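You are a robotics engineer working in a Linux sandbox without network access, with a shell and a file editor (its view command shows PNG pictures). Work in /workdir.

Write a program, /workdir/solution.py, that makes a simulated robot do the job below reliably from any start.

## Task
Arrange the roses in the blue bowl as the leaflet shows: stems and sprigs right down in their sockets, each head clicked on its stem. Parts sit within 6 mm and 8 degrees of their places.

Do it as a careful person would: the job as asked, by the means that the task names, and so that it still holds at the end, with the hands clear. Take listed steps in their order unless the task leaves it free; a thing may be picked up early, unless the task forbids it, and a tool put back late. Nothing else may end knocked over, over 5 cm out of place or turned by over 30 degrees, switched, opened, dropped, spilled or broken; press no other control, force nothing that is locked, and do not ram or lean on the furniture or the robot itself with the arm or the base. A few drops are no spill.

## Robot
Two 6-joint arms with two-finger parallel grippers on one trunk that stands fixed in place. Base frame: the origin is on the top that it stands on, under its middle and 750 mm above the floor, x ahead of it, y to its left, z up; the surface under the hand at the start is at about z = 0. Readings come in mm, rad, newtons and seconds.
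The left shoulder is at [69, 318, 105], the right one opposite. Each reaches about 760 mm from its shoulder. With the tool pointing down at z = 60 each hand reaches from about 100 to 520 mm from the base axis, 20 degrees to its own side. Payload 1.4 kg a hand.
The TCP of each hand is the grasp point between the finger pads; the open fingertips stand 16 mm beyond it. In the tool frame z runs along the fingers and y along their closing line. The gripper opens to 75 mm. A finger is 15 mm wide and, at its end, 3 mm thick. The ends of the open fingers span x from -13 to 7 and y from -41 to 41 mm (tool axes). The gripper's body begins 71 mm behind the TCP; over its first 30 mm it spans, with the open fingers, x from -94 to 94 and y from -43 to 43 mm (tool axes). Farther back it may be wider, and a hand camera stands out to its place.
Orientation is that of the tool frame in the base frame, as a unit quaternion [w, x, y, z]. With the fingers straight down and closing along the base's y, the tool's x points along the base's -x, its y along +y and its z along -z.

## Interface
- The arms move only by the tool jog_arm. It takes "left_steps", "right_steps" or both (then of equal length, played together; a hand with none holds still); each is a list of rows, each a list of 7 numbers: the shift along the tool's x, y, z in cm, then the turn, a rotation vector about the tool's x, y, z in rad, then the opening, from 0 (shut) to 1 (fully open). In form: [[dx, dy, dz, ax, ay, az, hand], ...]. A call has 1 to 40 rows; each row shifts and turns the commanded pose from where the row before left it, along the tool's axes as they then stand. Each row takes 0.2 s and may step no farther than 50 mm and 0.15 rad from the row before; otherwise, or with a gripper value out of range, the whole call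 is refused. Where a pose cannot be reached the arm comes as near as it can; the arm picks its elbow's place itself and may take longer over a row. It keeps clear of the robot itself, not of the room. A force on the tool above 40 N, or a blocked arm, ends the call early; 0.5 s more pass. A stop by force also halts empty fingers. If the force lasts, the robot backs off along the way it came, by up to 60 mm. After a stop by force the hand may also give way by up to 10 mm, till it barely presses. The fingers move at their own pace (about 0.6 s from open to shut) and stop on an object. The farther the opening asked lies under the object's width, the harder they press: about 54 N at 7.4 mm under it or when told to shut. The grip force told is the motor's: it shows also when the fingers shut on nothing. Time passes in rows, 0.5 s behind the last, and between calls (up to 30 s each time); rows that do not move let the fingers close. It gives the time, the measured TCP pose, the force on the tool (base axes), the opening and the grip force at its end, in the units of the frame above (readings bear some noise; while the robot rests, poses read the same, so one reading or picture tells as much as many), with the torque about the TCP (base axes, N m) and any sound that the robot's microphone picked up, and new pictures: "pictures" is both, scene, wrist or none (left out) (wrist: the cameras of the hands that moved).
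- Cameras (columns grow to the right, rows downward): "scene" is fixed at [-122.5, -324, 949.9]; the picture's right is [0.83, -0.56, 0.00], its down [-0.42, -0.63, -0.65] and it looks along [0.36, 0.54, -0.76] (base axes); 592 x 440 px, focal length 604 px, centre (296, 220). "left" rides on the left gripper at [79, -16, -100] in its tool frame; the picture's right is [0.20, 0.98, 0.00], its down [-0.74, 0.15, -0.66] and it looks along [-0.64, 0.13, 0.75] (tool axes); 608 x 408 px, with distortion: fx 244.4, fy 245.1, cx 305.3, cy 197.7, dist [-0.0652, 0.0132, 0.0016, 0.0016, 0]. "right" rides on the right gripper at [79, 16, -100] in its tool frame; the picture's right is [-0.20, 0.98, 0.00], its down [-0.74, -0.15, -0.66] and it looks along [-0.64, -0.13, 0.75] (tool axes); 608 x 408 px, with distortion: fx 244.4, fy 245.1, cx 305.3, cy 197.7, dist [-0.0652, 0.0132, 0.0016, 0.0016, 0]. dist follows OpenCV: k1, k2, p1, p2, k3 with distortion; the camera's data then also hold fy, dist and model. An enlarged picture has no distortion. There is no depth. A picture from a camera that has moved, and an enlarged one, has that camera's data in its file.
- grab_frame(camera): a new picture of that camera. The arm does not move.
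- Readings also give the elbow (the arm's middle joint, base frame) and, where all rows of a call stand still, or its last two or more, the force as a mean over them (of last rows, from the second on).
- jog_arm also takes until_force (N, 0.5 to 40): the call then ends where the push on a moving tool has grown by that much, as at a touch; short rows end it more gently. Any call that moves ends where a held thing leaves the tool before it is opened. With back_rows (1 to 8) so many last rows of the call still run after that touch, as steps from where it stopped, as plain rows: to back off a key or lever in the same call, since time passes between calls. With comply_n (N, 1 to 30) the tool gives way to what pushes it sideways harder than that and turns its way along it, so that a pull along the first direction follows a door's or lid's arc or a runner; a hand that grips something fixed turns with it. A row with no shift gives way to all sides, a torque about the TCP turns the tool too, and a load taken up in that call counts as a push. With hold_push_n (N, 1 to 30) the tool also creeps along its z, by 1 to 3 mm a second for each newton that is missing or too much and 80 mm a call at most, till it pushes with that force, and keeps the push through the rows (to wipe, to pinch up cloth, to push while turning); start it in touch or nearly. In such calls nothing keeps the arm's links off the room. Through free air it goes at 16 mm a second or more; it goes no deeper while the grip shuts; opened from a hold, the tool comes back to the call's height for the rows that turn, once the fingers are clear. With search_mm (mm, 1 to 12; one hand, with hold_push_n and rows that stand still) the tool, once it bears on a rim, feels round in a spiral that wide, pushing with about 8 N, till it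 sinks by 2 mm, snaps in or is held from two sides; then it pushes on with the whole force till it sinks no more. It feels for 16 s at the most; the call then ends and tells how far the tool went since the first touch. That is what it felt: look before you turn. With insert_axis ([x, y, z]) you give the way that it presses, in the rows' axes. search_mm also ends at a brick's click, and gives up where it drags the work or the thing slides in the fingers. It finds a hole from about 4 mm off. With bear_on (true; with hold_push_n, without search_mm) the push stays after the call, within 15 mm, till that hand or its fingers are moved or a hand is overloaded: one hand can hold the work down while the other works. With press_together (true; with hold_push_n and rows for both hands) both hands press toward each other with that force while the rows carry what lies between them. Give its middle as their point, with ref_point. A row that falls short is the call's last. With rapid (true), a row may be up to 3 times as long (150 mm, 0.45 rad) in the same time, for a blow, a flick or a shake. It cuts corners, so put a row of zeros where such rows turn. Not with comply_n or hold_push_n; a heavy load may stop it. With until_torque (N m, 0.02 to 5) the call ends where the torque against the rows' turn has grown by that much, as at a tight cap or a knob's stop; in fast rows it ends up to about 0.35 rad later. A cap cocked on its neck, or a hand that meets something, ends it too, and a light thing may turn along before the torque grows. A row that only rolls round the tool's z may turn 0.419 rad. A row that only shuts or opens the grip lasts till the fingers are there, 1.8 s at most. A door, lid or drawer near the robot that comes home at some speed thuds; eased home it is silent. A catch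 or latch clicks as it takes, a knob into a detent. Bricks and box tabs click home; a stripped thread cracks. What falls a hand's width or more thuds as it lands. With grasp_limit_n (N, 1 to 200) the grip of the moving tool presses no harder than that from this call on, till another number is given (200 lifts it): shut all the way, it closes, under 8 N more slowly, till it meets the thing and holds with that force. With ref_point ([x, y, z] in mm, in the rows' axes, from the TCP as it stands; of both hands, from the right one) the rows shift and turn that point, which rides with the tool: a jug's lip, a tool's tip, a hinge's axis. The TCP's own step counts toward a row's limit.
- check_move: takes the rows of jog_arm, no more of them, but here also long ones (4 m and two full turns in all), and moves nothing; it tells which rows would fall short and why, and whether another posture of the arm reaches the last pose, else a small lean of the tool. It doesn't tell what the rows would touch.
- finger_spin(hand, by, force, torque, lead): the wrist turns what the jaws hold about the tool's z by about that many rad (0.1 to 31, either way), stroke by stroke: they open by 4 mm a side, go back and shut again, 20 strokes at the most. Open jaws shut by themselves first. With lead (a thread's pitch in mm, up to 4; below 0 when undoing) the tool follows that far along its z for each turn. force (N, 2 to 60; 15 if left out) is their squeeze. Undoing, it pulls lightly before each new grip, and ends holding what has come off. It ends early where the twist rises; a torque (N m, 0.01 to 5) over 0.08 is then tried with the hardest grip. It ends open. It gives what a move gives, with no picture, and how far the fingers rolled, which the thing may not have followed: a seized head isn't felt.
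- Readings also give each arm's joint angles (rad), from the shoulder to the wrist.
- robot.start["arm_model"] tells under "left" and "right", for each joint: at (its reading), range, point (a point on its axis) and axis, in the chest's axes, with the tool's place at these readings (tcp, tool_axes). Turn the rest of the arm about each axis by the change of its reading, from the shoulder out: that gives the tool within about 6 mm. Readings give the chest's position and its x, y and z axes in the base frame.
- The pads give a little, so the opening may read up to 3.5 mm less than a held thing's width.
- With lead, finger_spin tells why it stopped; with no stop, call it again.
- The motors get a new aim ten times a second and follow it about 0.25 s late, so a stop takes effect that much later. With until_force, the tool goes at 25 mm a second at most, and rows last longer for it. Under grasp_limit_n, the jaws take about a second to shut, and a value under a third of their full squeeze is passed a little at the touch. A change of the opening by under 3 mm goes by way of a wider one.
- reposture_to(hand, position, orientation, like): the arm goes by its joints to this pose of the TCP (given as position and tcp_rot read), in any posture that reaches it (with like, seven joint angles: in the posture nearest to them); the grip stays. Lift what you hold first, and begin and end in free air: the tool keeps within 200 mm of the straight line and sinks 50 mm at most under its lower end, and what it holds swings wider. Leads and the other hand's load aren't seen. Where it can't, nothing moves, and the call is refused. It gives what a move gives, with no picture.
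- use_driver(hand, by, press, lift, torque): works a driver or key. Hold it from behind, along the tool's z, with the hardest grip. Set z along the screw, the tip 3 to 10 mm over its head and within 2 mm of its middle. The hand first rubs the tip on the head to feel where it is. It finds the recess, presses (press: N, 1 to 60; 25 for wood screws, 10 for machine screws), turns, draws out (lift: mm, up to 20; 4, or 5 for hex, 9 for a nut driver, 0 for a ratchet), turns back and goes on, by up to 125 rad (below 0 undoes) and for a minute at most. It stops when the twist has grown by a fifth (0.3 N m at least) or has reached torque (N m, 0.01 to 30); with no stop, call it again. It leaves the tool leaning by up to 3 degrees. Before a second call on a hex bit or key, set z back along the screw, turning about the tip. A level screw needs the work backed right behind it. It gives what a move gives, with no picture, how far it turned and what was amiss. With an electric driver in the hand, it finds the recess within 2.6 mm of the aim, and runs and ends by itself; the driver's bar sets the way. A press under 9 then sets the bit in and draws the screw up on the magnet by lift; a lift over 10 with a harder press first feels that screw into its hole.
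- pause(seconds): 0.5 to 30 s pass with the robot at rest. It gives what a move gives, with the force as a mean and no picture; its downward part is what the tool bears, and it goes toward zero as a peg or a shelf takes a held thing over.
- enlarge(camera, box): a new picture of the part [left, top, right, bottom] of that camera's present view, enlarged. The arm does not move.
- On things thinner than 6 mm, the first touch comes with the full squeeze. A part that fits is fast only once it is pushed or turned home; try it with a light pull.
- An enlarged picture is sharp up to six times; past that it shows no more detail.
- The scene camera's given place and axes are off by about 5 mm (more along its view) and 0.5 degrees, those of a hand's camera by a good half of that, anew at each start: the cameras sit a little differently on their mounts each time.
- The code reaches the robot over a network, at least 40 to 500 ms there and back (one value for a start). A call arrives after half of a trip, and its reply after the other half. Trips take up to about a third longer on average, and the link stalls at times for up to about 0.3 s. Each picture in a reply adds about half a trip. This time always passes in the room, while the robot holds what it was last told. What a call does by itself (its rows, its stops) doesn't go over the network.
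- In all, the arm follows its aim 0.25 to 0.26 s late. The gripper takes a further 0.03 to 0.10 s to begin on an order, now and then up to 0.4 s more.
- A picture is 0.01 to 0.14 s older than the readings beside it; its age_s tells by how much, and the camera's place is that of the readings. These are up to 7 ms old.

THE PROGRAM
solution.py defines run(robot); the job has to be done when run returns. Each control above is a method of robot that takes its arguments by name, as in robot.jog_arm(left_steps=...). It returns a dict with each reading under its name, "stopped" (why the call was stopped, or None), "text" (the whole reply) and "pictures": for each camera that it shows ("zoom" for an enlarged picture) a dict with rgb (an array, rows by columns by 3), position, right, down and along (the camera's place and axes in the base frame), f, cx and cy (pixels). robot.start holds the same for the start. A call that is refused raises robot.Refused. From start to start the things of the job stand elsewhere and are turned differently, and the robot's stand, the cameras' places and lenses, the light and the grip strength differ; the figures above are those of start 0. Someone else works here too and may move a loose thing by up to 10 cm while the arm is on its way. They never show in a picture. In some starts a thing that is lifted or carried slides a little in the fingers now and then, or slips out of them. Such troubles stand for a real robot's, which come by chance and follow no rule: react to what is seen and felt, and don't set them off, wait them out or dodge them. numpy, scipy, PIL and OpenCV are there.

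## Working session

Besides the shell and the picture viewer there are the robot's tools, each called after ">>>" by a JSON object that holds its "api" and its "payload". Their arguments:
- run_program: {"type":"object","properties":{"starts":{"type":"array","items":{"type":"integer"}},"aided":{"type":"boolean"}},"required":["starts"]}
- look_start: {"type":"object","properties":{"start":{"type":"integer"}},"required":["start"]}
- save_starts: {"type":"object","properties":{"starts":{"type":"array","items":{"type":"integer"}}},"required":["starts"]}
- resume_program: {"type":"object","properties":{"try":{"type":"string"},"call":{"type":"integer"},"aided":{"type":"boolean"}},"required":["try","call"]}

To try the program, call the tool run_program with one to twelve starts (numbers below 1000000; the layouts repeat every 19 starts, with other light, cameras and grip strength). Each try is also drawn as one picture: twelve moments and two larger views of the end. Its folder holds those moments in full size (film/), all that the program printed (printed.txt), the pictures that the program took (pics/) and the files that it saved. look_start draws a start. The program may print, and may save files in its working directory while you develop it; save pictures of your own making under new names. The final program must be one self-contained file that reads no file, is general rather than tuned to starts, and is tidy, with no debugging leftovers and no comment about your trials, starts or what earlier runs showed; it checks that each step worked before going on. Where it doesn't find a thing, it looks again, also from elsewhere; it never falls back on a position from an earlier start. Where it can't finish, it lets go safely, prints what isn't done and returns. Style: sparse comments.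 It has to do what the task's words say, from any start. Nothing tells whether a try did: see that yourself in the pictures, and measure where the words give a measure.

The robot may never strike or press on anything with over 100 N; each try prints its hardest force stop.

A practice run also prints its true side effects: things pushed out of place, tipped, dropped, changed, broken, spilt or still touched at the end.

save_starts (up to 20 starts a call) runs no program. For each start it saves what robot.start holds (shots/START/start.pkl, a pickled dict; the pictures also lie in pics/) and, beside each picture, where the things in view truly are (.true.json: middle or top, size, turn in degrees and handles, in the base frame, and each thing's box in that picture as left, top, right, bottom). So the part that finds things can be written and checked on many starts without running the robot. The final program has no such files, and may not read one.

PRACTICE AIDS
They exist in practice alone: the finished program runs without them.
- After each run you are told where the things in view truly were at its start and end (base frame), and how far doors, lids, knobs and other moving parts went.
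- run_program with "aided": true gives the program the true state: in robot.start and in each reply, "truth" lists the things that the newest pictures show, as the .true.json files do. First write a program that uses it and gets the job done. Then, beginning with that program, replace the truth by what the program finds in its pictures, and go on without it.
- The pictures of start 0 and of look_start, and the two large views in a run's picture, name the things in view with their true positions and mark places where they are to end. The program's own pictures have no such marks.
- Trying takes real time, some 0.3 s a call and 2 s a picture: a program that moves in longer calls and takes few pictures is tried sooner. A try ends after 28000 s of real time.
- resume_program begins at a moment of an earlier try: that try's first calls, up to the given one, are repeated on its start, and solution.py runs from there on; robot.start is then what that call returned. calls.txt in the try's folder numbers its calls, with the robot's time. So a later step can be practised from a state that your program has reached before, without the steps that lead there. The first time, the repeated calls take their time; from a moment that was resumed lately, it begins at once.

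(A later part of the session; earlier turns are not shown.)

>>> {"api": "run_program", "payload": {"starts": [1,2,3,4,5,7,8,9,11,13,14,16], "aided": true}}

```text
start 1: the program ran to its end; ended at 55 s after 31 calls; force stops 0; side effects: none; picture: runs/010_start1/film.png
truly, at the start (base frame, mm): rose stem middle [242.0, 411.0, 69.0], turned -90.0 degrees; rose stem middle [294.0, 411.0, 69.0], turned -90.0 degrees; green sprig middle [497.0, 342.0, 68.0], turned -90.0 degrees; rose stem middle [346.0, 411.0, 69.0], turned -90.0 degrees; rose stem middle [398.0, 411.0, 69.0], turned -90.0 degrees; green sprig middle [427.0, 349.0, 68.0], turned -90.0 degrees; rose stem middle [450.0, 411.0, 69.0], turned -90.0 degrees; rose stem middle [502.0, 411.0, 69.0], turned -90.0 degrees; green sprig middle [422.0, 176.0, 68.0], turned -90.0 degrees; red rose head middle [156.0, 151.0, 22.0], turned 162.0 degrees; white rose head middle [330.0, 104.0, 30.0], turned -50.0 degrees; red rose head middle [496.0, 104.0, 30.0], turned -10.0 degrees; white rose head middle [413.0, 104.0, 30.0], turned 30.0 degrees; red rose head middle [496.0, 187.0, 30.0], turned 70.0 degrees; white rose head middle [482.0, 285.0, 30.0], turned 11.0 degrees; red cloth napkin middle [305.0, 608.0, 20.0], its own corners [[343.0, 595.0, 1.0], [339.0, 493.0, 1.0], [367.0, 550.0, 24.0], [301.0, 714.0, 1.0]], 20% lying open
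truly, at the end (base frame, mm): rose stem middle [242.0, 411.0, 69.0], turned -90.0 degrees; rose stem middle [294.0, 411.0, 69.0], turned -90.0 degrees; green sprig middle [497.0, 342.0, 68.0], turned -90.0 degrees; rose stem middle [346.0, 411.0, 69.0], turned -90.0 degrees; rose stem middle [398.0, 411.0, 69.0], turned -90.0 degrees; green sprig middle [427.0, 349.0, 68.0], turned -90.0 degrees; rose stem middle [450.0, 411.0, 69.0], turned -90.0 degrees; rose stem middle [502.0, 411.0, 69.0], turned -90.0 degrees; green sprig middle [422.0, 176.0, 68.0], turned -90.0 degrees; red rose head middle [156.0, 151.0, 22.0], turned 162.0 degrees; white rose head middle [330.0, 104.0, 30.0], turned -50.0 degrees; red rose head middle [496.0, 104.0, 30.0], turned -10.0 degrees; white rose head middle [413.0, 104.0, 30.0], turned 30.0 degrees; red rose head middle [496.0, 187.0, 30.0], turned 70.0 degrees; white rose head middle [482.0, 285.0, 30.0], turned 11.0 degrees; red cloth napkin middle [305.0, 608.0, 20.0], its own corners [[343.0, 595.0, 1.0], [339.0, 493.0, 1.0], [367.0, 550.0, 24.0], [301.0, 714.0, 1.0]], 20% lying open

start 2: the program ran to its end; ended at 50 s after 29 calls; force stops 0; side effects: none; picture: runs/010_start2/film.png
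truly, at the start (base frame, mm): rose stem middle [242.0, 411.0, 69.0], turned -90.0 degrees; rose stem middle [294.0, 411.0, 69.0], turned -90.0 degrees; green sprig middle [497.0, 342.0, 68.0], turned -90.0 degrees; rose stem middle [346.0, 411.0, 69.0], turned -90.0 degrees; rose stem middle [398.0, 411.0, 69.0], turned -90.0 degrees; green sprig middle [427.0, 349.0, 68.0], turned -90.0 degrees; rose stem middle [450.0, 411.0, 69.0], turned -90.0 degrees; green sprig middle [422.0, 176.0, 68.0], turned -90.0 degrees; red rose head middle [134.0, 196.0, 22.0], turned -25.0 degrees; white rose head middle [330.0, 104.0, 30.0], turned -50.0 degrees; red rose head middle [497.0, 82.0, 30.0], turned -176.0 degrees; white rose head middle [413.0, 104.0, 30.0], turned 30.0 degrees; red rose head middle [496.0, 187.0, 30.0], turned 70.0 degrees; white rose head middle [496.0, 270.0, 30.0], turned 110.0 degrees; red cloth napkin middle [305.0, 608.0, 20.0], its own corners [[343.0, 595.0, 1.0], [339.0, 493.0, 1.0], [367.0, 550.0, 24.0], [301.0, 714.0, 1.0]], 20% lying open; green tea tray middle [372.0, -84.0, 10.0], turned -90.0 degrees
truly, at the end (base frame, mm): rose stem middle [242.0, 411.0, 69.0], turned -90.0 degrees; rose stem middle [294.0, 411.0, 69.0], turned -90.0 degrees; green sprig middle [497.0, 342.0, 68.0], turned -90.0 degrees; rose stem middle [346.0, 411.0, 69.0], turned -90.0 degrees; rose stem middle [398.0, 411.0, 69.0], turned -90.0 degrees; green sprig middle [427.0, 349.0, 68.0], turned -90.0 degrees; rose stem middle [450.0, 411.0, 69.0], turned -90.0 degrees; rose stem middle [502.0, 411.0, 69.0], turned -90.0 degrees; green sprig middle [422.0, 176.0, 68.0], turned -90.0 degrees; red rose head middle [134.0, 196.0, 22.0], turned -25.0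 degrees; white rose head middle [330.0, 104.0, 30.0], turned -50.0 degrees; red rose head middle [497.0, 82.0, 30.0], turned -176.0 degrees; white rose head middle [413.0, 104.0, 30.0], turned 30.0 degrees; red rose head middle [496.0, 187.0, 30.0], turned 70.0 degrees; white rose head middle [496.0, 270.0, 30.0], turned 110.0 degrees; red cloth napkin middle [305.0, 608.0, 20.0], its own corners [[343.0, 595.0, 1.0], [339.0, 493.0, 1.0], [367.0, 550.0, 24.0], [301.0, 714.0, 1.0]], 20% lying open

start 3: the program ran to its end; ended at 55 s after 29 calls; force stops 0; side effects: none; picture: runs/010_start3/film.png
truly, at the start (base frame, mm): rose stem middle [242.0, 361.0, 69.0], turned -90.0 degrees; rose stem middle [294.0, 361.0, 69.0], turned -90.0 degrees; green sprig middle [497.0, 292.0, 68.0], turned -90.0 degrees; rose stem middle [346.0, 361.0, 69.0], turned -90.0 degrees; rose stem middle [398.0, 361.0, 69.0], turned -90.0 degrees; green sprig middle [427.0, 299.0, 68.0], turned -90.0 degrees; rose stem middle [450.0, 361.0, 69.0], turned -90.0 degrees; rose stem middle [502.0, 361.0, 69.0], turned -90.0 degrees; green sprig middle [422.0, 126.0, 68.0], turned -90.0 degrees; red rose head middle [116.0, 168.0, 22.0], turned 38.0 degrees; white rose head middle [330.0, 54.0, 30.0], turned -50.0 degrees; red rose head middle [496.0, 54.0, 30.0], turned -10.0 degrees; white rose head middle [413.0, 54.0, 30.0], turned 30.0 degrees; red rose head middle [496.0, 137.0, 30.0], turned 70.0 degrees; white rose head middle [496.0, 220.0, 30.0], turned 110.0 degrees; red cloth napkin middle [305.0, 558.0, 20.0], its own corners [[343.0, 545.0, 1.0], [339.0, 443.0, 1.0], [367.0, 500.0, 24.0], [301.0, 664.0, 1.0]], 20% lying open
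truly, at the end (base frame, mm): rose stem middle [242.0, 361.0, 69.0], turned -90.0 degrees; rose stem middle [294.0, 361.0, 69.0], turned -90.0 degrees; green sprig middle [497.0, 292.0, 68.0], turned -90.0 degrees; rose stem middle [346.0, 361.0, 69.0], turned -90.0 degrees; rose stem middle [398.0, 361.0, 69.0], turned -90.0 degrees; green sprig middle [427.0, 299.0, 68.0], turned -90.0 degrees; rose stem middle [450.0, 361.0, 69.0], turned -90.0 degrees; rose stem middle [502.0, 361.0, 69.0], turned -90.0 degrees; green sprig middle [422.0, 126.0, 68.0], turned -90.0 degrees; red rose head middle [116.0, 168.0, 22.0], turned 38.0 degrees; white rose head middle [330.0, 54.0, 30.0], turned -50.0 degrees; red rose head middle [496.0, 54.0, 30.0], turned -10.0 degrees; white rose head middle [413.0, 54.0, 30.0], turned 30.0 degrees; red rose head middle [496.0, 137.0, 30.0], turned 70.0 degrees; white rose head middle [496.0, 220.0, 30.0], turned 110.0 degrees; red cloth napkin middle [305.0, 558.0, 20.0], its own corners [[343.0, 545.0, 1.0], [339.0, 443.0, 1.0], [367.0, 500.0, 24.0], [301.0, 664.0, 1.0]], 20% lying open

start 4: the program ran to its end; ended at 50 s after 29 calls; force stops 0; side effects: none; picture: runs/010_start4/film.png
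truly, at the start (base frame, mm): rose stem middle [242.0, 411.0, 69.0], turned -90.0 degrees; rose stem middle [294.0, 411.0, 69.0], turned -90.0 degrees; green sprig middle [497.0, 342.0, 68.0], turned -90.0 degrees; rose stem middle [346.0, 411.0, 69.0], turned -90.0 degrees; rose stem middle [398.0, 411.0, 69.0], turned -90.0 degrees; green sprig middle [427.0, 349.0, 68.0], turned -90.0 degrees; rose stem middle [450.0, 411.0, 69.0], turned -90.0 degrees; rose stem middle [502.0, 411.0, 69.0], turned -90.0 degrees; green sprig middle [422.0, 176.0, 68.0], turned -90.0 degrees; red rose head middle [191.0, 109.0, 17.0], turned 78.0 degrees; white rose head middle [330.0, 104.0, 30.0], turned -50.0 degrees; red rose head middle [496.0, 104.0, 30.0], turned -10.0 degrees; white rose head middle [413.0, 104.0, 30.0], turned 30.0 degrees; red rose head middle [496.0, 187.0, 30.0], turned 70.0 degrees; white rose head middle [496.0, 270.0, 30.0], turned 110.0 degrees; red cloth napkin middle [305.0, 608.0, 20.0], its own corners [[343.0, 595.0, 1.0], [339.0, 493.0, 1.0], [367.0, 550.0, 24.0], [301.0, 714.0, 1.0]], 20% lying open
truly, at the end (base frame, mm): rose stem middle [242.0, 411.0, 69.0], turned -90.0 degrees; rose stem middle [294.0, 411.0, 69.0], turned -90.0 degrees; green sprig middle [497.0, 342.0, 68.0], turned -90.0 degrees; rose stem middle [346.0, 411.0, 69.0], turned -90.0 degrees; rose stem middle [398.0, 411.0, 69.0], turned -90.0 degrees; green sprig middle [427.0, 349.0, 68.0], turned -90.0 degrees; rose stem middle [450.0, 411.0, 69.0], turned -90.0 degrees; rose stem middle [502.0, 411.0, 69.0], turned -90.0 degrees; green sprig middle [422.0, 176.0, 68.0], turned -90.0 degrees; red rose head middle [191.0, 109.0, 17.0], turned 78.0 degrees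; white rose head middle [330.0, 104.0, 30.0], turned -50.0 degrees; red rose head middle [496.0, 104.0, 30.0], turned -10.0 degrees; white rose head middle [413.0, 104.0, 30.0], turned 30.0 degrees; red rose head middle [496.0, 187.0, 30.0], turned 70.0 degrees; white rose head middle [496.0, 270.0, 30.0], turned 110.0 degrees; red cloth napkin middle [305.0, 608.0, 20.0], its own corners [[343.0, 595.0, 1.0], [339.0, 493.0, 1.0], [367.0, 550.0, 24.0], [301.0, 714.0, 1.0]], 20% lying open

start 5: the program ran to its end; ended at 41 s after 29 calls; force stops 0; side effects: none; picture: runs/010_start5/film.png
truly, at the start (base frame, mm): rose stem middle [242.0, 361.0, 69.0], turned -90.0 degrees; rose stem middle [294.0, 361.0, 69.0], turned -90.0 degrees; green sprig middle [497.0, 292.0, 68.0], turned -90.0 degrees; rose stem middle [346.0, 361.0, 69.0], turned -90.0 degrees; rose stem middle [398.0, 361.0, 69.0], turned -90.0 degrees; green sprig middle [427.0, 299.0, 68.0], turned -90.0 degrees; rose stem middle [450.0, 361.0, 69.0], turned -90.0 degrees; rose stem middle [502.0, 361.0, 69.0], turned -90.0 degrees; green sprig middle [422.0, 126.0, 68.0], turned -90.0 degrees; red rose head middle [216.0, 89.0, 30.0], turned -117.0 degrees; white rose head middle [330.0, 54.0, 30.0], turned -50.0 degrees; red rose head middle [496.0, 54.0, 30.0], turned -10.0 degrees; white rose head middle [413.0, 54.0, 30.0], turned 30.0 degrees; red rose head middle [496.0, 137.0, 30.0], turned 70.0 degrees; white rose head middle [496.0, 220.0, 30.0], turned 110.0 degrees; red cloth napkin middle [305.0, 558.0, 20.0], its own corners [[343.0, 545.0, 1.0], [339.0, 443.0, 1.0], [367.0, 500.0, 24.0], [301.0, 664.0, 1.0]], 20% lying open
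truly, at the end (base frame, mm): rose stem middle [242.0, 361.0, 69.0], turned -90.0 degrees; rose stem middle [294.0, 361.0, 69.0], turned -90.0 degrees; green sprig middle [497.0, 292.0, 68.0], turned -90.0 degrees; rose stem middle [346.0, 361.0, 69.0], turned -90.0 degrees; rose stem middle [398.0, 361.0, 69.0], turned -90.0 degrees; green sprig middle [427.0, 299.0, 68.0], turned -90.0 degrees; rose stem middle [450.0, 361.0, 69.0], turned -90.0 degrees; rose stem middle [502.0, 361.0, 69.0], turned -90.0 degrees; green sprig middle [422.0, 126.0, 68.0], turned -90.0 degrees; red rose head middle [216.0, 89.0, 30.0], turned -117.0 degrees; white rose head middle [330.0, 54.0, 30.0], turned -50.0 degrees; red rose head middle [496.0, 54.0, 30.0], turned -10.0 degrees; white rose head middle [413.0, 54.0, 30.0], turned 30.0 degrees; red rose head middle [496.0, 137.0, 30.0], turned 70.0 degrees; white rose head middle [496.0, 220.0, 30.0], turned 110.0 degrees; red cloth napkin middle [305.0, 558.0, 20.0], its own corners [[343.0, 545.0, 1.0], [339.0, 443.0, 1.0], [367.0, 500.0, 24.0], [301.0, 664.0, 1.0]], 20% lying open

start 7: the program ran to its end; ended at 48 s after 29 calls; force stops 0; side effects: none; picture: runs/010_start7/film.png
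truly, at the start (base frame, mm): rose stem middle [242.0, 361.0, 69.0], turned -90.0 degrees; rose stem middle [294.0, 361.0, 69.0], turned -90.0 degrees; green sprig middle [497.0, 292.0, 68.0], turned -90.0 degrees; rose stem middle [346.0, 361.0, 69.0], turned -90.0 degrees; rose stem middle [398.0, 361.0, 69.0], turned -90.0 degrees; green sprig middle [427.0, 299.0, 68.0], turned -90.0 degrees; rose stem middle [450.0, 361.0, 69.0], turned -90.0 degrees; rose stem middle [502.0, 361.0, 69.0], turned -90.0 degrees; green sprig middle [422.0, 126.0, 68.0], turned -90.0 degrees; red rose head middle [145.0, -21.0, 22.0], turned 161.0 degrees; white rose head middle [330.0, 54.0, 30.0], turned -50.0 degrees; red rose head middle [496.0, 54.0, 30.0], turned -10.0 degrees; white rose head middle [413.0, 54.0, 30.0], turned 30.0 degrees; red rose head middle [496.0, 137.0, 30.0], turned 70.0 degrees; white rose head middle [496.0, 220.0, 30.0], turned 110.0 degrees; red cloth napkin middle [305.0, 558.0, 20.0], its own corners [[343.0, 545.0, 1.0], [339.0, 443.0, 1.0], [367.0, 500.0, 24.0], [301.0, 664.0, 1.0]], 20% lying open
truly, at the end (base frame, mm): rose stem middle [242.0, 361.0, 69.0], turned -90.0 degrees; rose stem middle [294.0, 361.0, 69.0], turned -90.0 degrees; green sprig middle [497.0, 292.0, 68.0], turned -90.0 degrees; rose stem middle [346.0, 361.0, 69.0], turned -90.0 degrees; rose stem middle [398.0, 361.0, 69.0], turned -90.0 degrees; green sprig middle [427.0, 299.0, 68.0], turned -90.0 degrees; rose stem middle [450.0, 361.0, 69.0], turned -90.0 degrees; rose stem middle [502.0, 361.0, 69.0], turned -90.0 degrees; green sprig middle [422.0, 126.0, 68.0], turned -90.0 degrees; red rose head middle [145.0, -21.0, 22.0], turned 161.0 degrees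; white rose head middle [330.0, 54.0, 30.0], turned -50.0 degrees; red rose head middle [496.0, 54.0, 30.0], turned -10.0 degrees; white rose head middle [413.0, 54.0, 30.0], turned 30.0 degrees; red rose head middle [496.0, 137.0, 30.0], turned 70.0 degrees; white rose head middle [496.0, 220.0, 30.0], turned 110.0 degrees; red cloth napkin middle [305.0, 558.0, 20.0], its own corners [[343.0, 545.0, 1.0], [339.0, 443.0, 1.0], [367.0, 500.0, 24.0], [301.0, 664.0, 1.0]], 20% lying open

start 8: the program ran to its end; ended at 43 s after 29 calls; force stops 0; side effects: none; picture: runs/010_start8/film.png
truly, at the start (base frame, mm): rose stem middle [242.0, 361.0, 69.0], turned -90.0 degrees; rose stem middle [294.0, 361.0, 69.0], turned -90.0 degrees; green sprig middle [508.0, 289.0, 16.0], turned 133.0 degrees; rose stem middle [346.0, 361.0, 69.0], turned -90.0 degrees; rose stem middle [398.0, 361.0, 69.0], turned -90.0 degrees; green sprig middle [427.0, 299.0, 68.0], turned -90.0 degrees; rose stem middle [450.0, 361.0, 69.0], turned -90.0 degrees; rose stem middle [502.0, 361.0, 69.0], turned -90.0 degrees; green sprig middle [422.0, 126.0, 68.0], turned -90.0 degrees; red rose head middle [251.0, 88.0, 30.0], turned 4.0 degrees; white rose head middle [330.0, 54.0, 30.0], turned -50.0 degrees; red rose head middle [496.0, 54.0, 30.0], turned -10.0 degrees; white rose head middle [413.0, 54.0, 30.0], turned 30.0 degrees; red rose head middle [496.0, 137.0, 30.0], turned 70.0 degrees; white rose head middle [496.0, 220.0, 30.0], turned 110.0 degrees; red cloth napkin middle [305.0, 558.0, 20.0], its own corners [[343.0, 545.0, 1.0], [339.0, 443.0, 1.0], [367.0, 500.0, 24.0], [301.0, 664.0, 1.0]], 20% lying open
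truly, at the end (base frame, mm): rose stem middle [242.0, 361.0, 69.0], turned -90.0 degrees; rose stem middle [294.0, 361.0, 69.0], turned -90.0 degrees; green sprig middle [508.0, 289.0, 16.0], turned 133.0 degrees; rose stem middle [346.0, 361.0, 69.0], turned -90.0 degrees; rose stem middle [398.0, 361.0, 69.0], turned -90.0 degrees; green sprig middle [427.0, 299.0, 68.0], turned -90.0 degrees; rose stem middle [450.0, 361.0, 69.0], turned -90.0 degrees; rose stem middle [502.0, 361.0, 69.0], turned -90.0 degrees; green sprig middle [422.0, 126.0, 68.0], turned -90.0 degrees; red rose head middle [251.0, 88.0, 30.0], turned 4.0 degrees; white rose head middle [330.0, 54.0, 30.0], turned -50.0 degrees; red rose head middle [496.0, 54.0, 30.0], turned -10.0 degrees; white rose head middle [413.0, 54.0, 30.0], turned 30.0 degrees; red rose head middle [496.0, 137.0, 30.0], turned 70.0 degrees; white rose head middle [496.0, 220.0, 30.0], turned 110.0 degrees; red cloth napkin middle [305.0, 558.0, 20.0], its own corners [[343.0, 545.0, 1.0], [339.0, 443.0, 1.0], [367.0, 500.0, 24.0], [301.0, 664.0, 1.0]], 20% lying open

start 9: the program ran to its end; ended at 51 s after 29 calls; force stops 0; side effects: none; picture: runs/010_start9/film.png
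truly, at the start (base frame, mm): rose stem middle [192.0, 361.0, 69.0], turned -90.0 degrees; rose stem middle [244.0, 361.0, 69.0], turned -90.0 degrees; green sprig middle [447.0, 292.0, 68.0], turned -90.0 degrees; rose stem middle [296.0, 361.0, 69.0], turned -90.0 degrees; rose stem middle [348.0, 361.0, 69.0], turned -90.0 degrees; green sprig middle [377.0, 299.0, 68.0], turned -90.0 degrees; rose stem middle [400.0, 361.0, 69.0], turned -90.0 degrees; rose stem middle [452.0, 361.0, 69.0], turned -90.0 degrees; green sprig middle [372.0, 126.0, 68.0], turned -90.0 degrees; red rose head middle [88.0, 125.0, 22.0], turned 144.0 degrees; white rose head middle [280.0, 54.0, 30.0], turned -50.0 degrees; red rose head middle [446.0, 54.0, 30.0], turned -10.0 degrees; white rose head middle [363.0, 54.0, 30.0], turned 30.0 degrees; red rose head middle [456.0, 124.0, 30.0], turned 98.0 degrees; white rose head middle [446.0, 220.0, 30.0], turned 110.0 degrees; red cloth napkin middle [255.0, 558.0, 20.0], its own corners [[293.0, 545.0, 1.0], [289.0, 443.0, 1.0], [317.0, 500.0, 24.0], [251.0, 664.0, 1.0]], 20% lying open
truly, at the end (base frame, mm): rose stem middle [192.0, 361.0, 69.0], turned -90.0 degrees; rose stem middle [244.0, 361.0, 69.0], turned -90.0 degrees; green sprig middle [447.0, 292.0, 68.0], turned -90.0 degrees; rose stem middle [296.0, 361.0, 69.0], turned -90.0 degrees; rose stem middle [348.0, 361.0, 69.0], turned -90.0 degrees; green sprig middle [377.0, 299.0, 68.0], turned -90.0 degrees; rose stem middle [400.0, 361.0, 69.0], turned -90.0 degrees; rose stem middle [452.0, 361.0, 69.0], turned -90.0 degrees; green sprig middle [372.0, 126.0, 68.0], turned -90.0 degrees; red rose head middle [88.0, 125.0, 22.0], turned 144.0 degrees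; white rose head middle [280.0, 54.0, 30.0], turned -50.0 degrees; red rose head middle [446.0, 54.0, 30.0], turned -10.0 degrees; white rose head middle [363.0, 54.0, 30.0], turned 30.0 degrees; red rose head middle [456.0, 124.0, 30.0], turned 98.0 degrees; white rose head middle [446.0, 220.0, 30.0], turned 110.0 degrees; red cloth napkin middle [255.0, 558.0, 20.0], its own corners [[293.0, 545.0, 1.0], [289.0, 443.0, 1.0], [317.0, 500.0, 24.0], [251.0, 664.0, 1.0]], 20% lying open

start 11: the program ran to its end; ended at 45 s after 29 calls; force stops 0; side effects: none; picture: runs/010_start11/film.png
truly, at the start (base frame, mm): rose stem middle [242.0, 361.0, 69.0], turned -90.0 degrees; rose stem middle [294.0, 361.0, 69.0], turned -90.0 degrees; green sprig middle [497.0, 295.0, 68.0], turned -90.0 degrees; rose stem middle [346.0, 361.0, 69.0], turned -90.0 degrees; rose stem middle [398.0, 361.0, 69.0], turned -90.0 degrees; green sprig middle [428.0, 300.0, 68.0], turned -90.0 degrees; rose stem middle [450.0, 361.0, 69.0], turned -90.0 degrees; rose stem middle [502.0, 361.0, 69.0], turned -90.0 degrees; green sprig middle [421.0, 127.0, 68.0], turned -90.0 degrees; red rose head middle [252.0, 101.0, 30.0], turned -84.0 degrees; white rose head middle [330.0, 54.0, 30.0], turned -50.0 degrees; red rose head middle [496.0, 54.0, 30.0], turned -10.0 degrees; white rose head middle [410.0, 70.0, 30.0], turned -104.0 degrees; red rose head middle [496.0, 137.0, 30.0], turned 70.0 degrees; white rose head middle [496.0, 220.0, 30.0], turned 110.0 degrees; red cloth napkin middle [305.0, 558.0, 20.0], its own corners [[343.0, 545.0, 1.0], [339.0, 443.0, 1.0], [367.0, 500.0, 24.0], [301.0, 664.0, 1.0]], 20% lying open
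truly, at the end (base frame, mm): rose stem middle [242.0, 361.0, 69.0], turned -90.0 degrees; rose stem middle [294.0, 361.0, 69.0], turned -90.0 degrees; green sprig middle [497.0, 295.0, 68.0], turned -90.0 degrees; rose stem middle [346.0, 361.0, 69.0], turned -90.0 degrees; rose stem middle [398.0, 361.0, 69.0], turned -90.0 degrees; green sprig middle [428.0, 300.0, 68.0], turned -90.0 degrees; rose stem middle [450.0, 361.0, 69.0], turned -90.0 degrees; rose stem middle [502.0, 361.0, 69.0], turned -90.0 degrees; green sprig middle [421.0, 127.0, 68.0], turned -90.0 degrees; red rose head middle [252.0, 101.0, 30.0], turned -84.0 degrees; white rose head middle [330.0, 54.0, 30.0], turned -50.0 degrees; red rose head middle [496.0, 54.0, 30.0], turned -10.0 degrees; white rose head middle [410.0, 70.0, 30.0], turned -104.0 degrees; red rose head middle [496.0, 137.0, 30.0], turned 70.0 degrees; white rose head middle [496.0, 220.0, 30.0], turned 110.0 degrees; red cloth napkin middle [305.0, 558.0, 20.0], its own corners [[343.0, 545.0, 1.0], [339.0, 443.0, 1.0], [367.0, 500.0, 24.0], [301.0, 664.0, 1.0]], 20% lying open

start 13: the program ran to its end; ended at 47 s after 29 calls; force stops 0; side effects: none; picture: runs/010_start13/film.png
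truly, at the start (base frame, mm): rose stem middle [192.0, 361.0, 69.0], turned -90.0 degrees; rose stem middle [244.0, 361.0, 69.0], turned -90.0 degrees; green sprig middle [447.0, 292.0, 68.0], turned -90.0 degrees; rose stem middle [296.0, 361.0, 69.0], turned -90.0 degrees; rose stem middle [348.0, 361.0, 69.0], turned -90.0 degrees; green sprig middle [377.0, 299.0, 68.0], turned -90.0 degrees; rose stem middle [400.0, 361.0, 69.0], turned -90.0 degrees; rose stem middle [452.0, 361.0, 69.0], turned -90.0 degrees; green sprig middle [372.0, 126.0, 68.0], turned -90.0 degrees; red rose head middle [124.0, 99.0, 22.0], turned 178.0 degrees; white rose head middle [280.0, 54.0, 30.0], turned -50.0 degrees; red rose head middle [446.0, 54.0, 30.0], turned -10.0 degrees; white rose head middle [363.0, 54.0, 30.0], turned 30.0 degrees; red rose head middle [446.0, 137.0, 30.0], turned 70.0 degrees; white rose head middle [446.0, 220.0, 30.0], turned 110.0 degrees; red cloth napkin middle [255.0, 558.0, 20.0], its own corners [[293.0, 545.0, 1.0], [289.0, 443.0, 1.0], [317.0, 500.0, 24.0], [251.0, 664.0, 1.0]], 20% lying open
truly, at the end (base frame, mm): rose stem middle [192.0, 361.0, 69.0], turned -90.0 degrees; rose stem middle [244.0, 361.0, 69.0], turned -90.0 degrees; green sprig middle [447.0, 292.0, 68.0], turned -90.0 degrees; rose stem middle [296.0, 361.0, 69.0], turned -90.0 degrees; rose stem middle [348.0, 361.0, 69.0], turned -90.0 degrees; green sprig middle [377.0, 299.0, 68.0], turned -90.0 degrees; rose stem middle [400.0, 361.0, 69.0], turned -90.0 degrees; rose stem middle [452.0, 361.0, 69.0], turned -90.0 degrees; green sprig middle [372.0, 126.0, 68.0], turned -90.0 degrees; red rose head middle [124.0, 99.0, 22.0], turned 178.0 degrees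; white rose head middle [280.0, 54.0, 30.0], turned -50.0 degrees; red rose head middle [446.0, 54.0, 30.0], turned -10.0 degrees; white rose head middle [363.0, 54.0, 30.0], turned 30.0 degrees; red rose head middle [446.0, 137.0, 30.0], turned 70.0 degrees; white rose head middle [446.0, 220.0, 30.0], turned 110.0 degrees; red cloth napkin middle [255.0, 558.0, 20.0], its own corners [[293.0, 545.0, 1.0], [289.0, 443.0, 1.0], [317.0, 500.0, 24.0], [251.0, 664.0, 1.0]], 20% lying open

start 14: the program ran to its end; ended at 41 s after 29 calls; force stops 0; side effects: none; picture: runs/010_start14/film.png
truly, at the start (base frame, mm): rose stem middle [242.0, 361.0, 69.0], turned -90.0 degrees; rose stem middle [294.0, 361.0, 69.0], turned -90.0 degrees; green sprig middle [497.0, 292.0, 68.0], turned -90.0 degrees; rose stem middle [346.0, 361.0, 69.0], turned -90.0 degrees; rose stem middle [398.0, 361.0, 69.0], turned -90.0 degrees; green sprig middle [427.0, 299.0, 68.0], turned -90.0 degrees; rose stem middle [450.0, 361.0, 69.0], turned -90.0 degrees; rose stem middle [502.0, 361.0, 69.0], turned -90.0 degrees; green sprig middle [422.0, 126.0, 68.0], turned -90.0 degrees; red rose head middle [106.0, 149.0, 22.0], turned -164.0 degrees; white rose head middle [330.0, 54.0, 30.0], turned -50.0 degrees; red rose head middle [496.0, 54.0, 30.0], turned -10.0 degrees; white rose head middle [413.0, 54.0, 30.0], turned 30.0 degrees; red rose head middle [496.0, 137.0, 30.0], turned 70.0 degrees; white rose head middle [496.0, 220.0, 30.0], turned 110.0 degrees; red cloth napkin middle [305.0, 558.0, 20.0], its own corners [[343.0, 545.0, 1.0], [339.0, 443.0, 1.0], [367.0, 500.0, 24.0], [301.0, 664.0, 1.0]], 20% lying open
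truly, at the end (base frame, mm): rose stem middle [242.0, 361.0, 69.0], turned -90.0 degrees; rose stem middle [294.0, 361.0, 69.0], turned -90.0 degrees; green sprig middle [497.0, 292.0, 68.0], turned -90.0 degrees; rose stem middle [346.0, 361.0, 69.0], turned -90.0 degrees; rose stem middle [398.0, 361.0, 69.0], turned -90.0 degrees; green sprig middle [427.0, 299.0, 68.0], turned -90.0 degrees; rose stem middle [450.0, 361.0, 69.0], turned -90.0 degrees; rose stem middle [502.0, 361.0, 69.0], turned -90.0 degrees; green sprig middle [422.0, 126.0, 68.0], turned -90.0 degrees; red rose head middle [106.0, 149.0, 22.0], turned -164.0 degrees; white rose head middle [330.0, 54.0, 30.0], turned -50.0 degrees; red rose head middle [496.0, 54.0, 30.0], turned -10.0 degrees; white rose head middle [413.0, 54.0, 30.0], turned 30.0 degrees; red rose head middle [496.0, 137.0, 30.0], turned 70.0 degrees; white rose head middle [496.0, 220.0, 30.0], turned 110.0 degrees; red cloth napkin middle [305.0, 558.0, 20.0], its own corners [[343.0, 545.0, 1.0], [339.0, 443.0, 1.0], [367.0, 500.0, 24.0], [301.0, 664.0, 1.0]], 20% lying open

start 16: the program ran to its end; ended at 44 s after 29 calls; force stops 0; side effects: none; picture: runs/010_start16/film.png
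truly, at the start (base frame, mm): rose stem middle [242.0, 361.0, 69.0], turned -90.0 degrees; rose stem middle [294.0, 361.0, 69.0], turned -90.0 degrees; green sprig middle [497.0, 292.0, 68.0], turned -90.0 degrees; rose stem middle [346.0, 361.0, 69.0], turned -90.0 degrees; rose stem middle [398.0, 361.0, 69.0], turned -90.0 degrees; green sprig middle [427.0, 299.0, 68.0], turned -90.0 degrees; rose stem middle [450.0, 361.0, 69.0], turned -90.0 degrees; rose stem middle [502.0, 361.0, 69.0], turned -90.0 degrees; green sprig middle [422.0, 126.0, 68.0], turned -90.0 degrees; red rose head middle [230.0, 81.0, 30.0], turned -55.0 degrees; white rose head middle [328.0, 98.0, 30.0], turned 169.0 degrees; red rose head middle [505.0, 31.0, 30.0], turned -3.0 degrees; white rose head middle [413.0, 54.0, 30.0], turned 30.0 degrees; red rose head middle [504.0, 114.0, 30.0], turned -104.0 degrees; white rose head middle [496.0, 220.0, 30.0], turned 110.0 degrees; red cloth napkin middle [305.0, 558.0, 20.0], its own corners [[343.0, 545.0, 1.0], [339.0, 443.0, 1.0], [367.0, 500.0, 24.0], [301.0, 664.0, 1.0]], 20% lying open
truly, at the end (base frame, mm): rose stem middle [242.0, 361.0, 69.0], turned -90.0 degrees; rose stem middle [294.0, 361.0, 69.0], turned -90.0 degrees; green sprig middle [497.0, 292.0, 68.0], turned -90.0 degrees; rose stem middle [346.0, 361.0, 69.0], turned -90.0 degrees; rose stem middle [398.0, 361.0, 69.0], turned -90.0 degrees; green sprig middle [427.0, 299.0, 68.0], turned -90.0 degrees; rose stem middle [450.0, 361.0, 69.0], turned -90.0 degrees; rose stem middle [502.0, 361.0, 69.0], turned -90.0 degrees; green sprig middle [422.0, 126.0, 68.0], turned -90.0 degrees; red rose head middle [230.0, 81.0, 30.0], turned -55.0 degrees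; white rose head middle [328.0, 98.0, 30.0], turned 169.0 degrees; red rose head middle [505.0, 31.0, 30.0], turned -3.0 degrees; white rose head middle [413.0, 54.0, 30.0], turned 30.0 degrees; red rose head middle [504.0, 114.0, 30.0], turned -104.0 degrees; white rose head middle [496.0, 220.0, 30.0], turned 110.0 degrees; red cloth napkin middle [305.0, 558.0, 20.0], its own corners [[343.0, 545.0, 1.0], [339.0, 443.0, 1.0], [367.0, 500.0, 24.0], [301.0, 664.0, 1.0]], 20% lying open
```

```bash
cd /workdir; ls; wc -l src/*.py harness.py; cat build.sh; cat src/a_base.py
```

```text
__pycache__
bowlfit.pkl
bowlfit.py
build.sh
dev.py
exp.py
final.py
harness.py
kin.py
kinfit.py
main.py
pics
runs
shots
sol_dev.py
solution.py
src
start0
tools
vis.py
  137 src/a_base.py
  206 src/b_arm.py
  329 src/c_view.py
  173 src/d_plan.py
   48 src/e_find.py
  396 src/f_job.py
   55 harness.py
 1344 total
#!/bin/sh
cd /workdir; cat src/[a-z]_*.py > main.py; grep -v '#dev$' main.py > final.py
"""Arranges the roses in the blue bowl. The left hand works; the right hand's camera watches from the side.

Lengths are in mm. A part is a line: its foot and the unit axis from its foot to its top.
"""
from collections import namedtuple
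from functools import cached_property

import cv2
import numpy as np
from scipy.ndimage import gaussian_filter1d, map_coordinates, maximum_filter
from scipy.optimize import least_squares
from scipy.spatial.transform import Rotation

cv2.setNumThreads(1)
norm = np.linalg.norm
DEG = np.pi / 180
EX, EY, UP = np.eye(3)


class Trouble(Exception):
    pass


# ---------------------------------------------------------------- geometry

def vec(*x):
    return np.array(x, float)


def unit(v):
    return v / (norm(v, axis=-1, keepdims=True) + 1e-12)


def dot(a, b):
    return np.sum(a * b, axis=-1)


def across(v, axis):
    return v - dot(v, axis)[..., None] * axis


def angle(a, b):
    return np.arccos(np.clip(dot(unit(a), unit(b)), -1, 1))


def normals(axis):
    u = unit(np.cross(axis, UP if abs(axis[2]) < .9 else EX))
    return u, np.cross(axis, u)


def rot(w):
    w = np.asarray(w, float)
    return Rotation.from_rotvec(w.reshape(-1, 3)).as_matrix().reshape(w.shape + (3,))


def rotvec(R):
    return Rotation.from_matrix(R.reshape(-1, 3, 3)).as_rotvec().reshape(R.shape[:-1])


def turn_onto(a, b):
    return unit(np.cross(a, b)) * angle(a, b)


def frame(R=np.eye(3), p=np.zeros(3)):
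    T = np.zeros(np.broadcast_shapes(np.shape(R)[:-2], np.shape(p)[:-1]) + (4, 4))
    T[..., :3, :3], T[..., :3, 3], T[..., 3, 3] = R, p, 1
    return T


def inverse(T):
    R = np.swapaxes(T[..., :3, :3], -1, -2)
    return frame(R, -(R @ T[..., :3, 3:])[..., 0])


def apply(T, p):
    return p @ np.swapaxes(T[..., :3, :3], -1, -2) + (T[:3, 3] if T.ndim == 2 else T[:, None, :3, 3])


def screw(shift, turn=np.zeros(3), pivot=np.zeros(3)):
    R = rot(turn)
    return frame(R, pivot - R @ pivot + shift)


def heading(a):
    return np.stack([np.cos(a), np.sin(a), 0 * a], -1)


class Line(namedtuple('Line', 'foot axis')):
    def at(self, s):
        return self.foot + np.multiply.outer(s, self.axis)

    def moved(self, T):
        return Line(apply(T, self.foot), T[:3, :3] @ self.axis)

    def slid(self, s):
        return Line(self.at(s), self.axis)

    def gap(self, p):
        return norm(across(p - self.foot, self.axis), axis=-1)


def capsule(a, b, radius):
    return np.r_[a, b, radius]


def moved_capsules(T, capsules):
    return np.c_[apply(T, capsules[:, :3]), apply(T, capsules[:, 3:6]), capsules[:, 6]]


def beads(capsules):
    """Spheres that fill the capsules: centres and radii."""
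    rows = np.concatenate([np.linspace(np.r_[c[:3], c[6]], c[3:], int(np.ceil(norm(c[3:6] - c[:3]) / (5 + c[6]))) + 1) for c in capsules])
    return rows[:, :3], rows[:, 3]


def capsule_gaps(points, capsules):
    """Distances from points (..., 3) to the skins of capsules (n, 7), as (..., n)."""
    points, capsules = np.float32(points), np.float32(capsules)
    a, u = capsules[:, :3], capsules[:, 3:6] - capsules[:, :3]
    uu = dot(u, u) + 1e-6
    along = points @ u.T - dot(a, u)
    t = np.clip(along / uu, 0, 1)
    square = dot(points, points)[..., None] - 2 * points @ a.T + dot(a, a) - 2 * t * along + t * t * uu
    return np.sqrt(np.maximum(square, 0)) - capsules[:, 6]


def screened(points, eye, capsules):
    """Which of the capsules stand between the eye and each point, as (points, capsules)."""
    sight = unit(eye - points)[:, None]
    length = norm(capsules[:, 3:6] - capsules[:, :3], axis=1)
    u = unit(capsules[:, 3:6] - capsules[:, :3])
    w = points[:, None] - capsules[:, :3]
    k = dot(sight, u)
    t = np.clip((dot(w, u) - k * dot(w, sight)) / np.maximum(1 - k * k, 1e-6), 0, length)
    near = t[..., None] * u - w
    s = dot(near, sight)
    return (norm(near - s[..., None] * sight, axis=2) < capsules[:, 6]) & (s > 0) & (s < norm(eye - points, axis=1)[:, None])
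```

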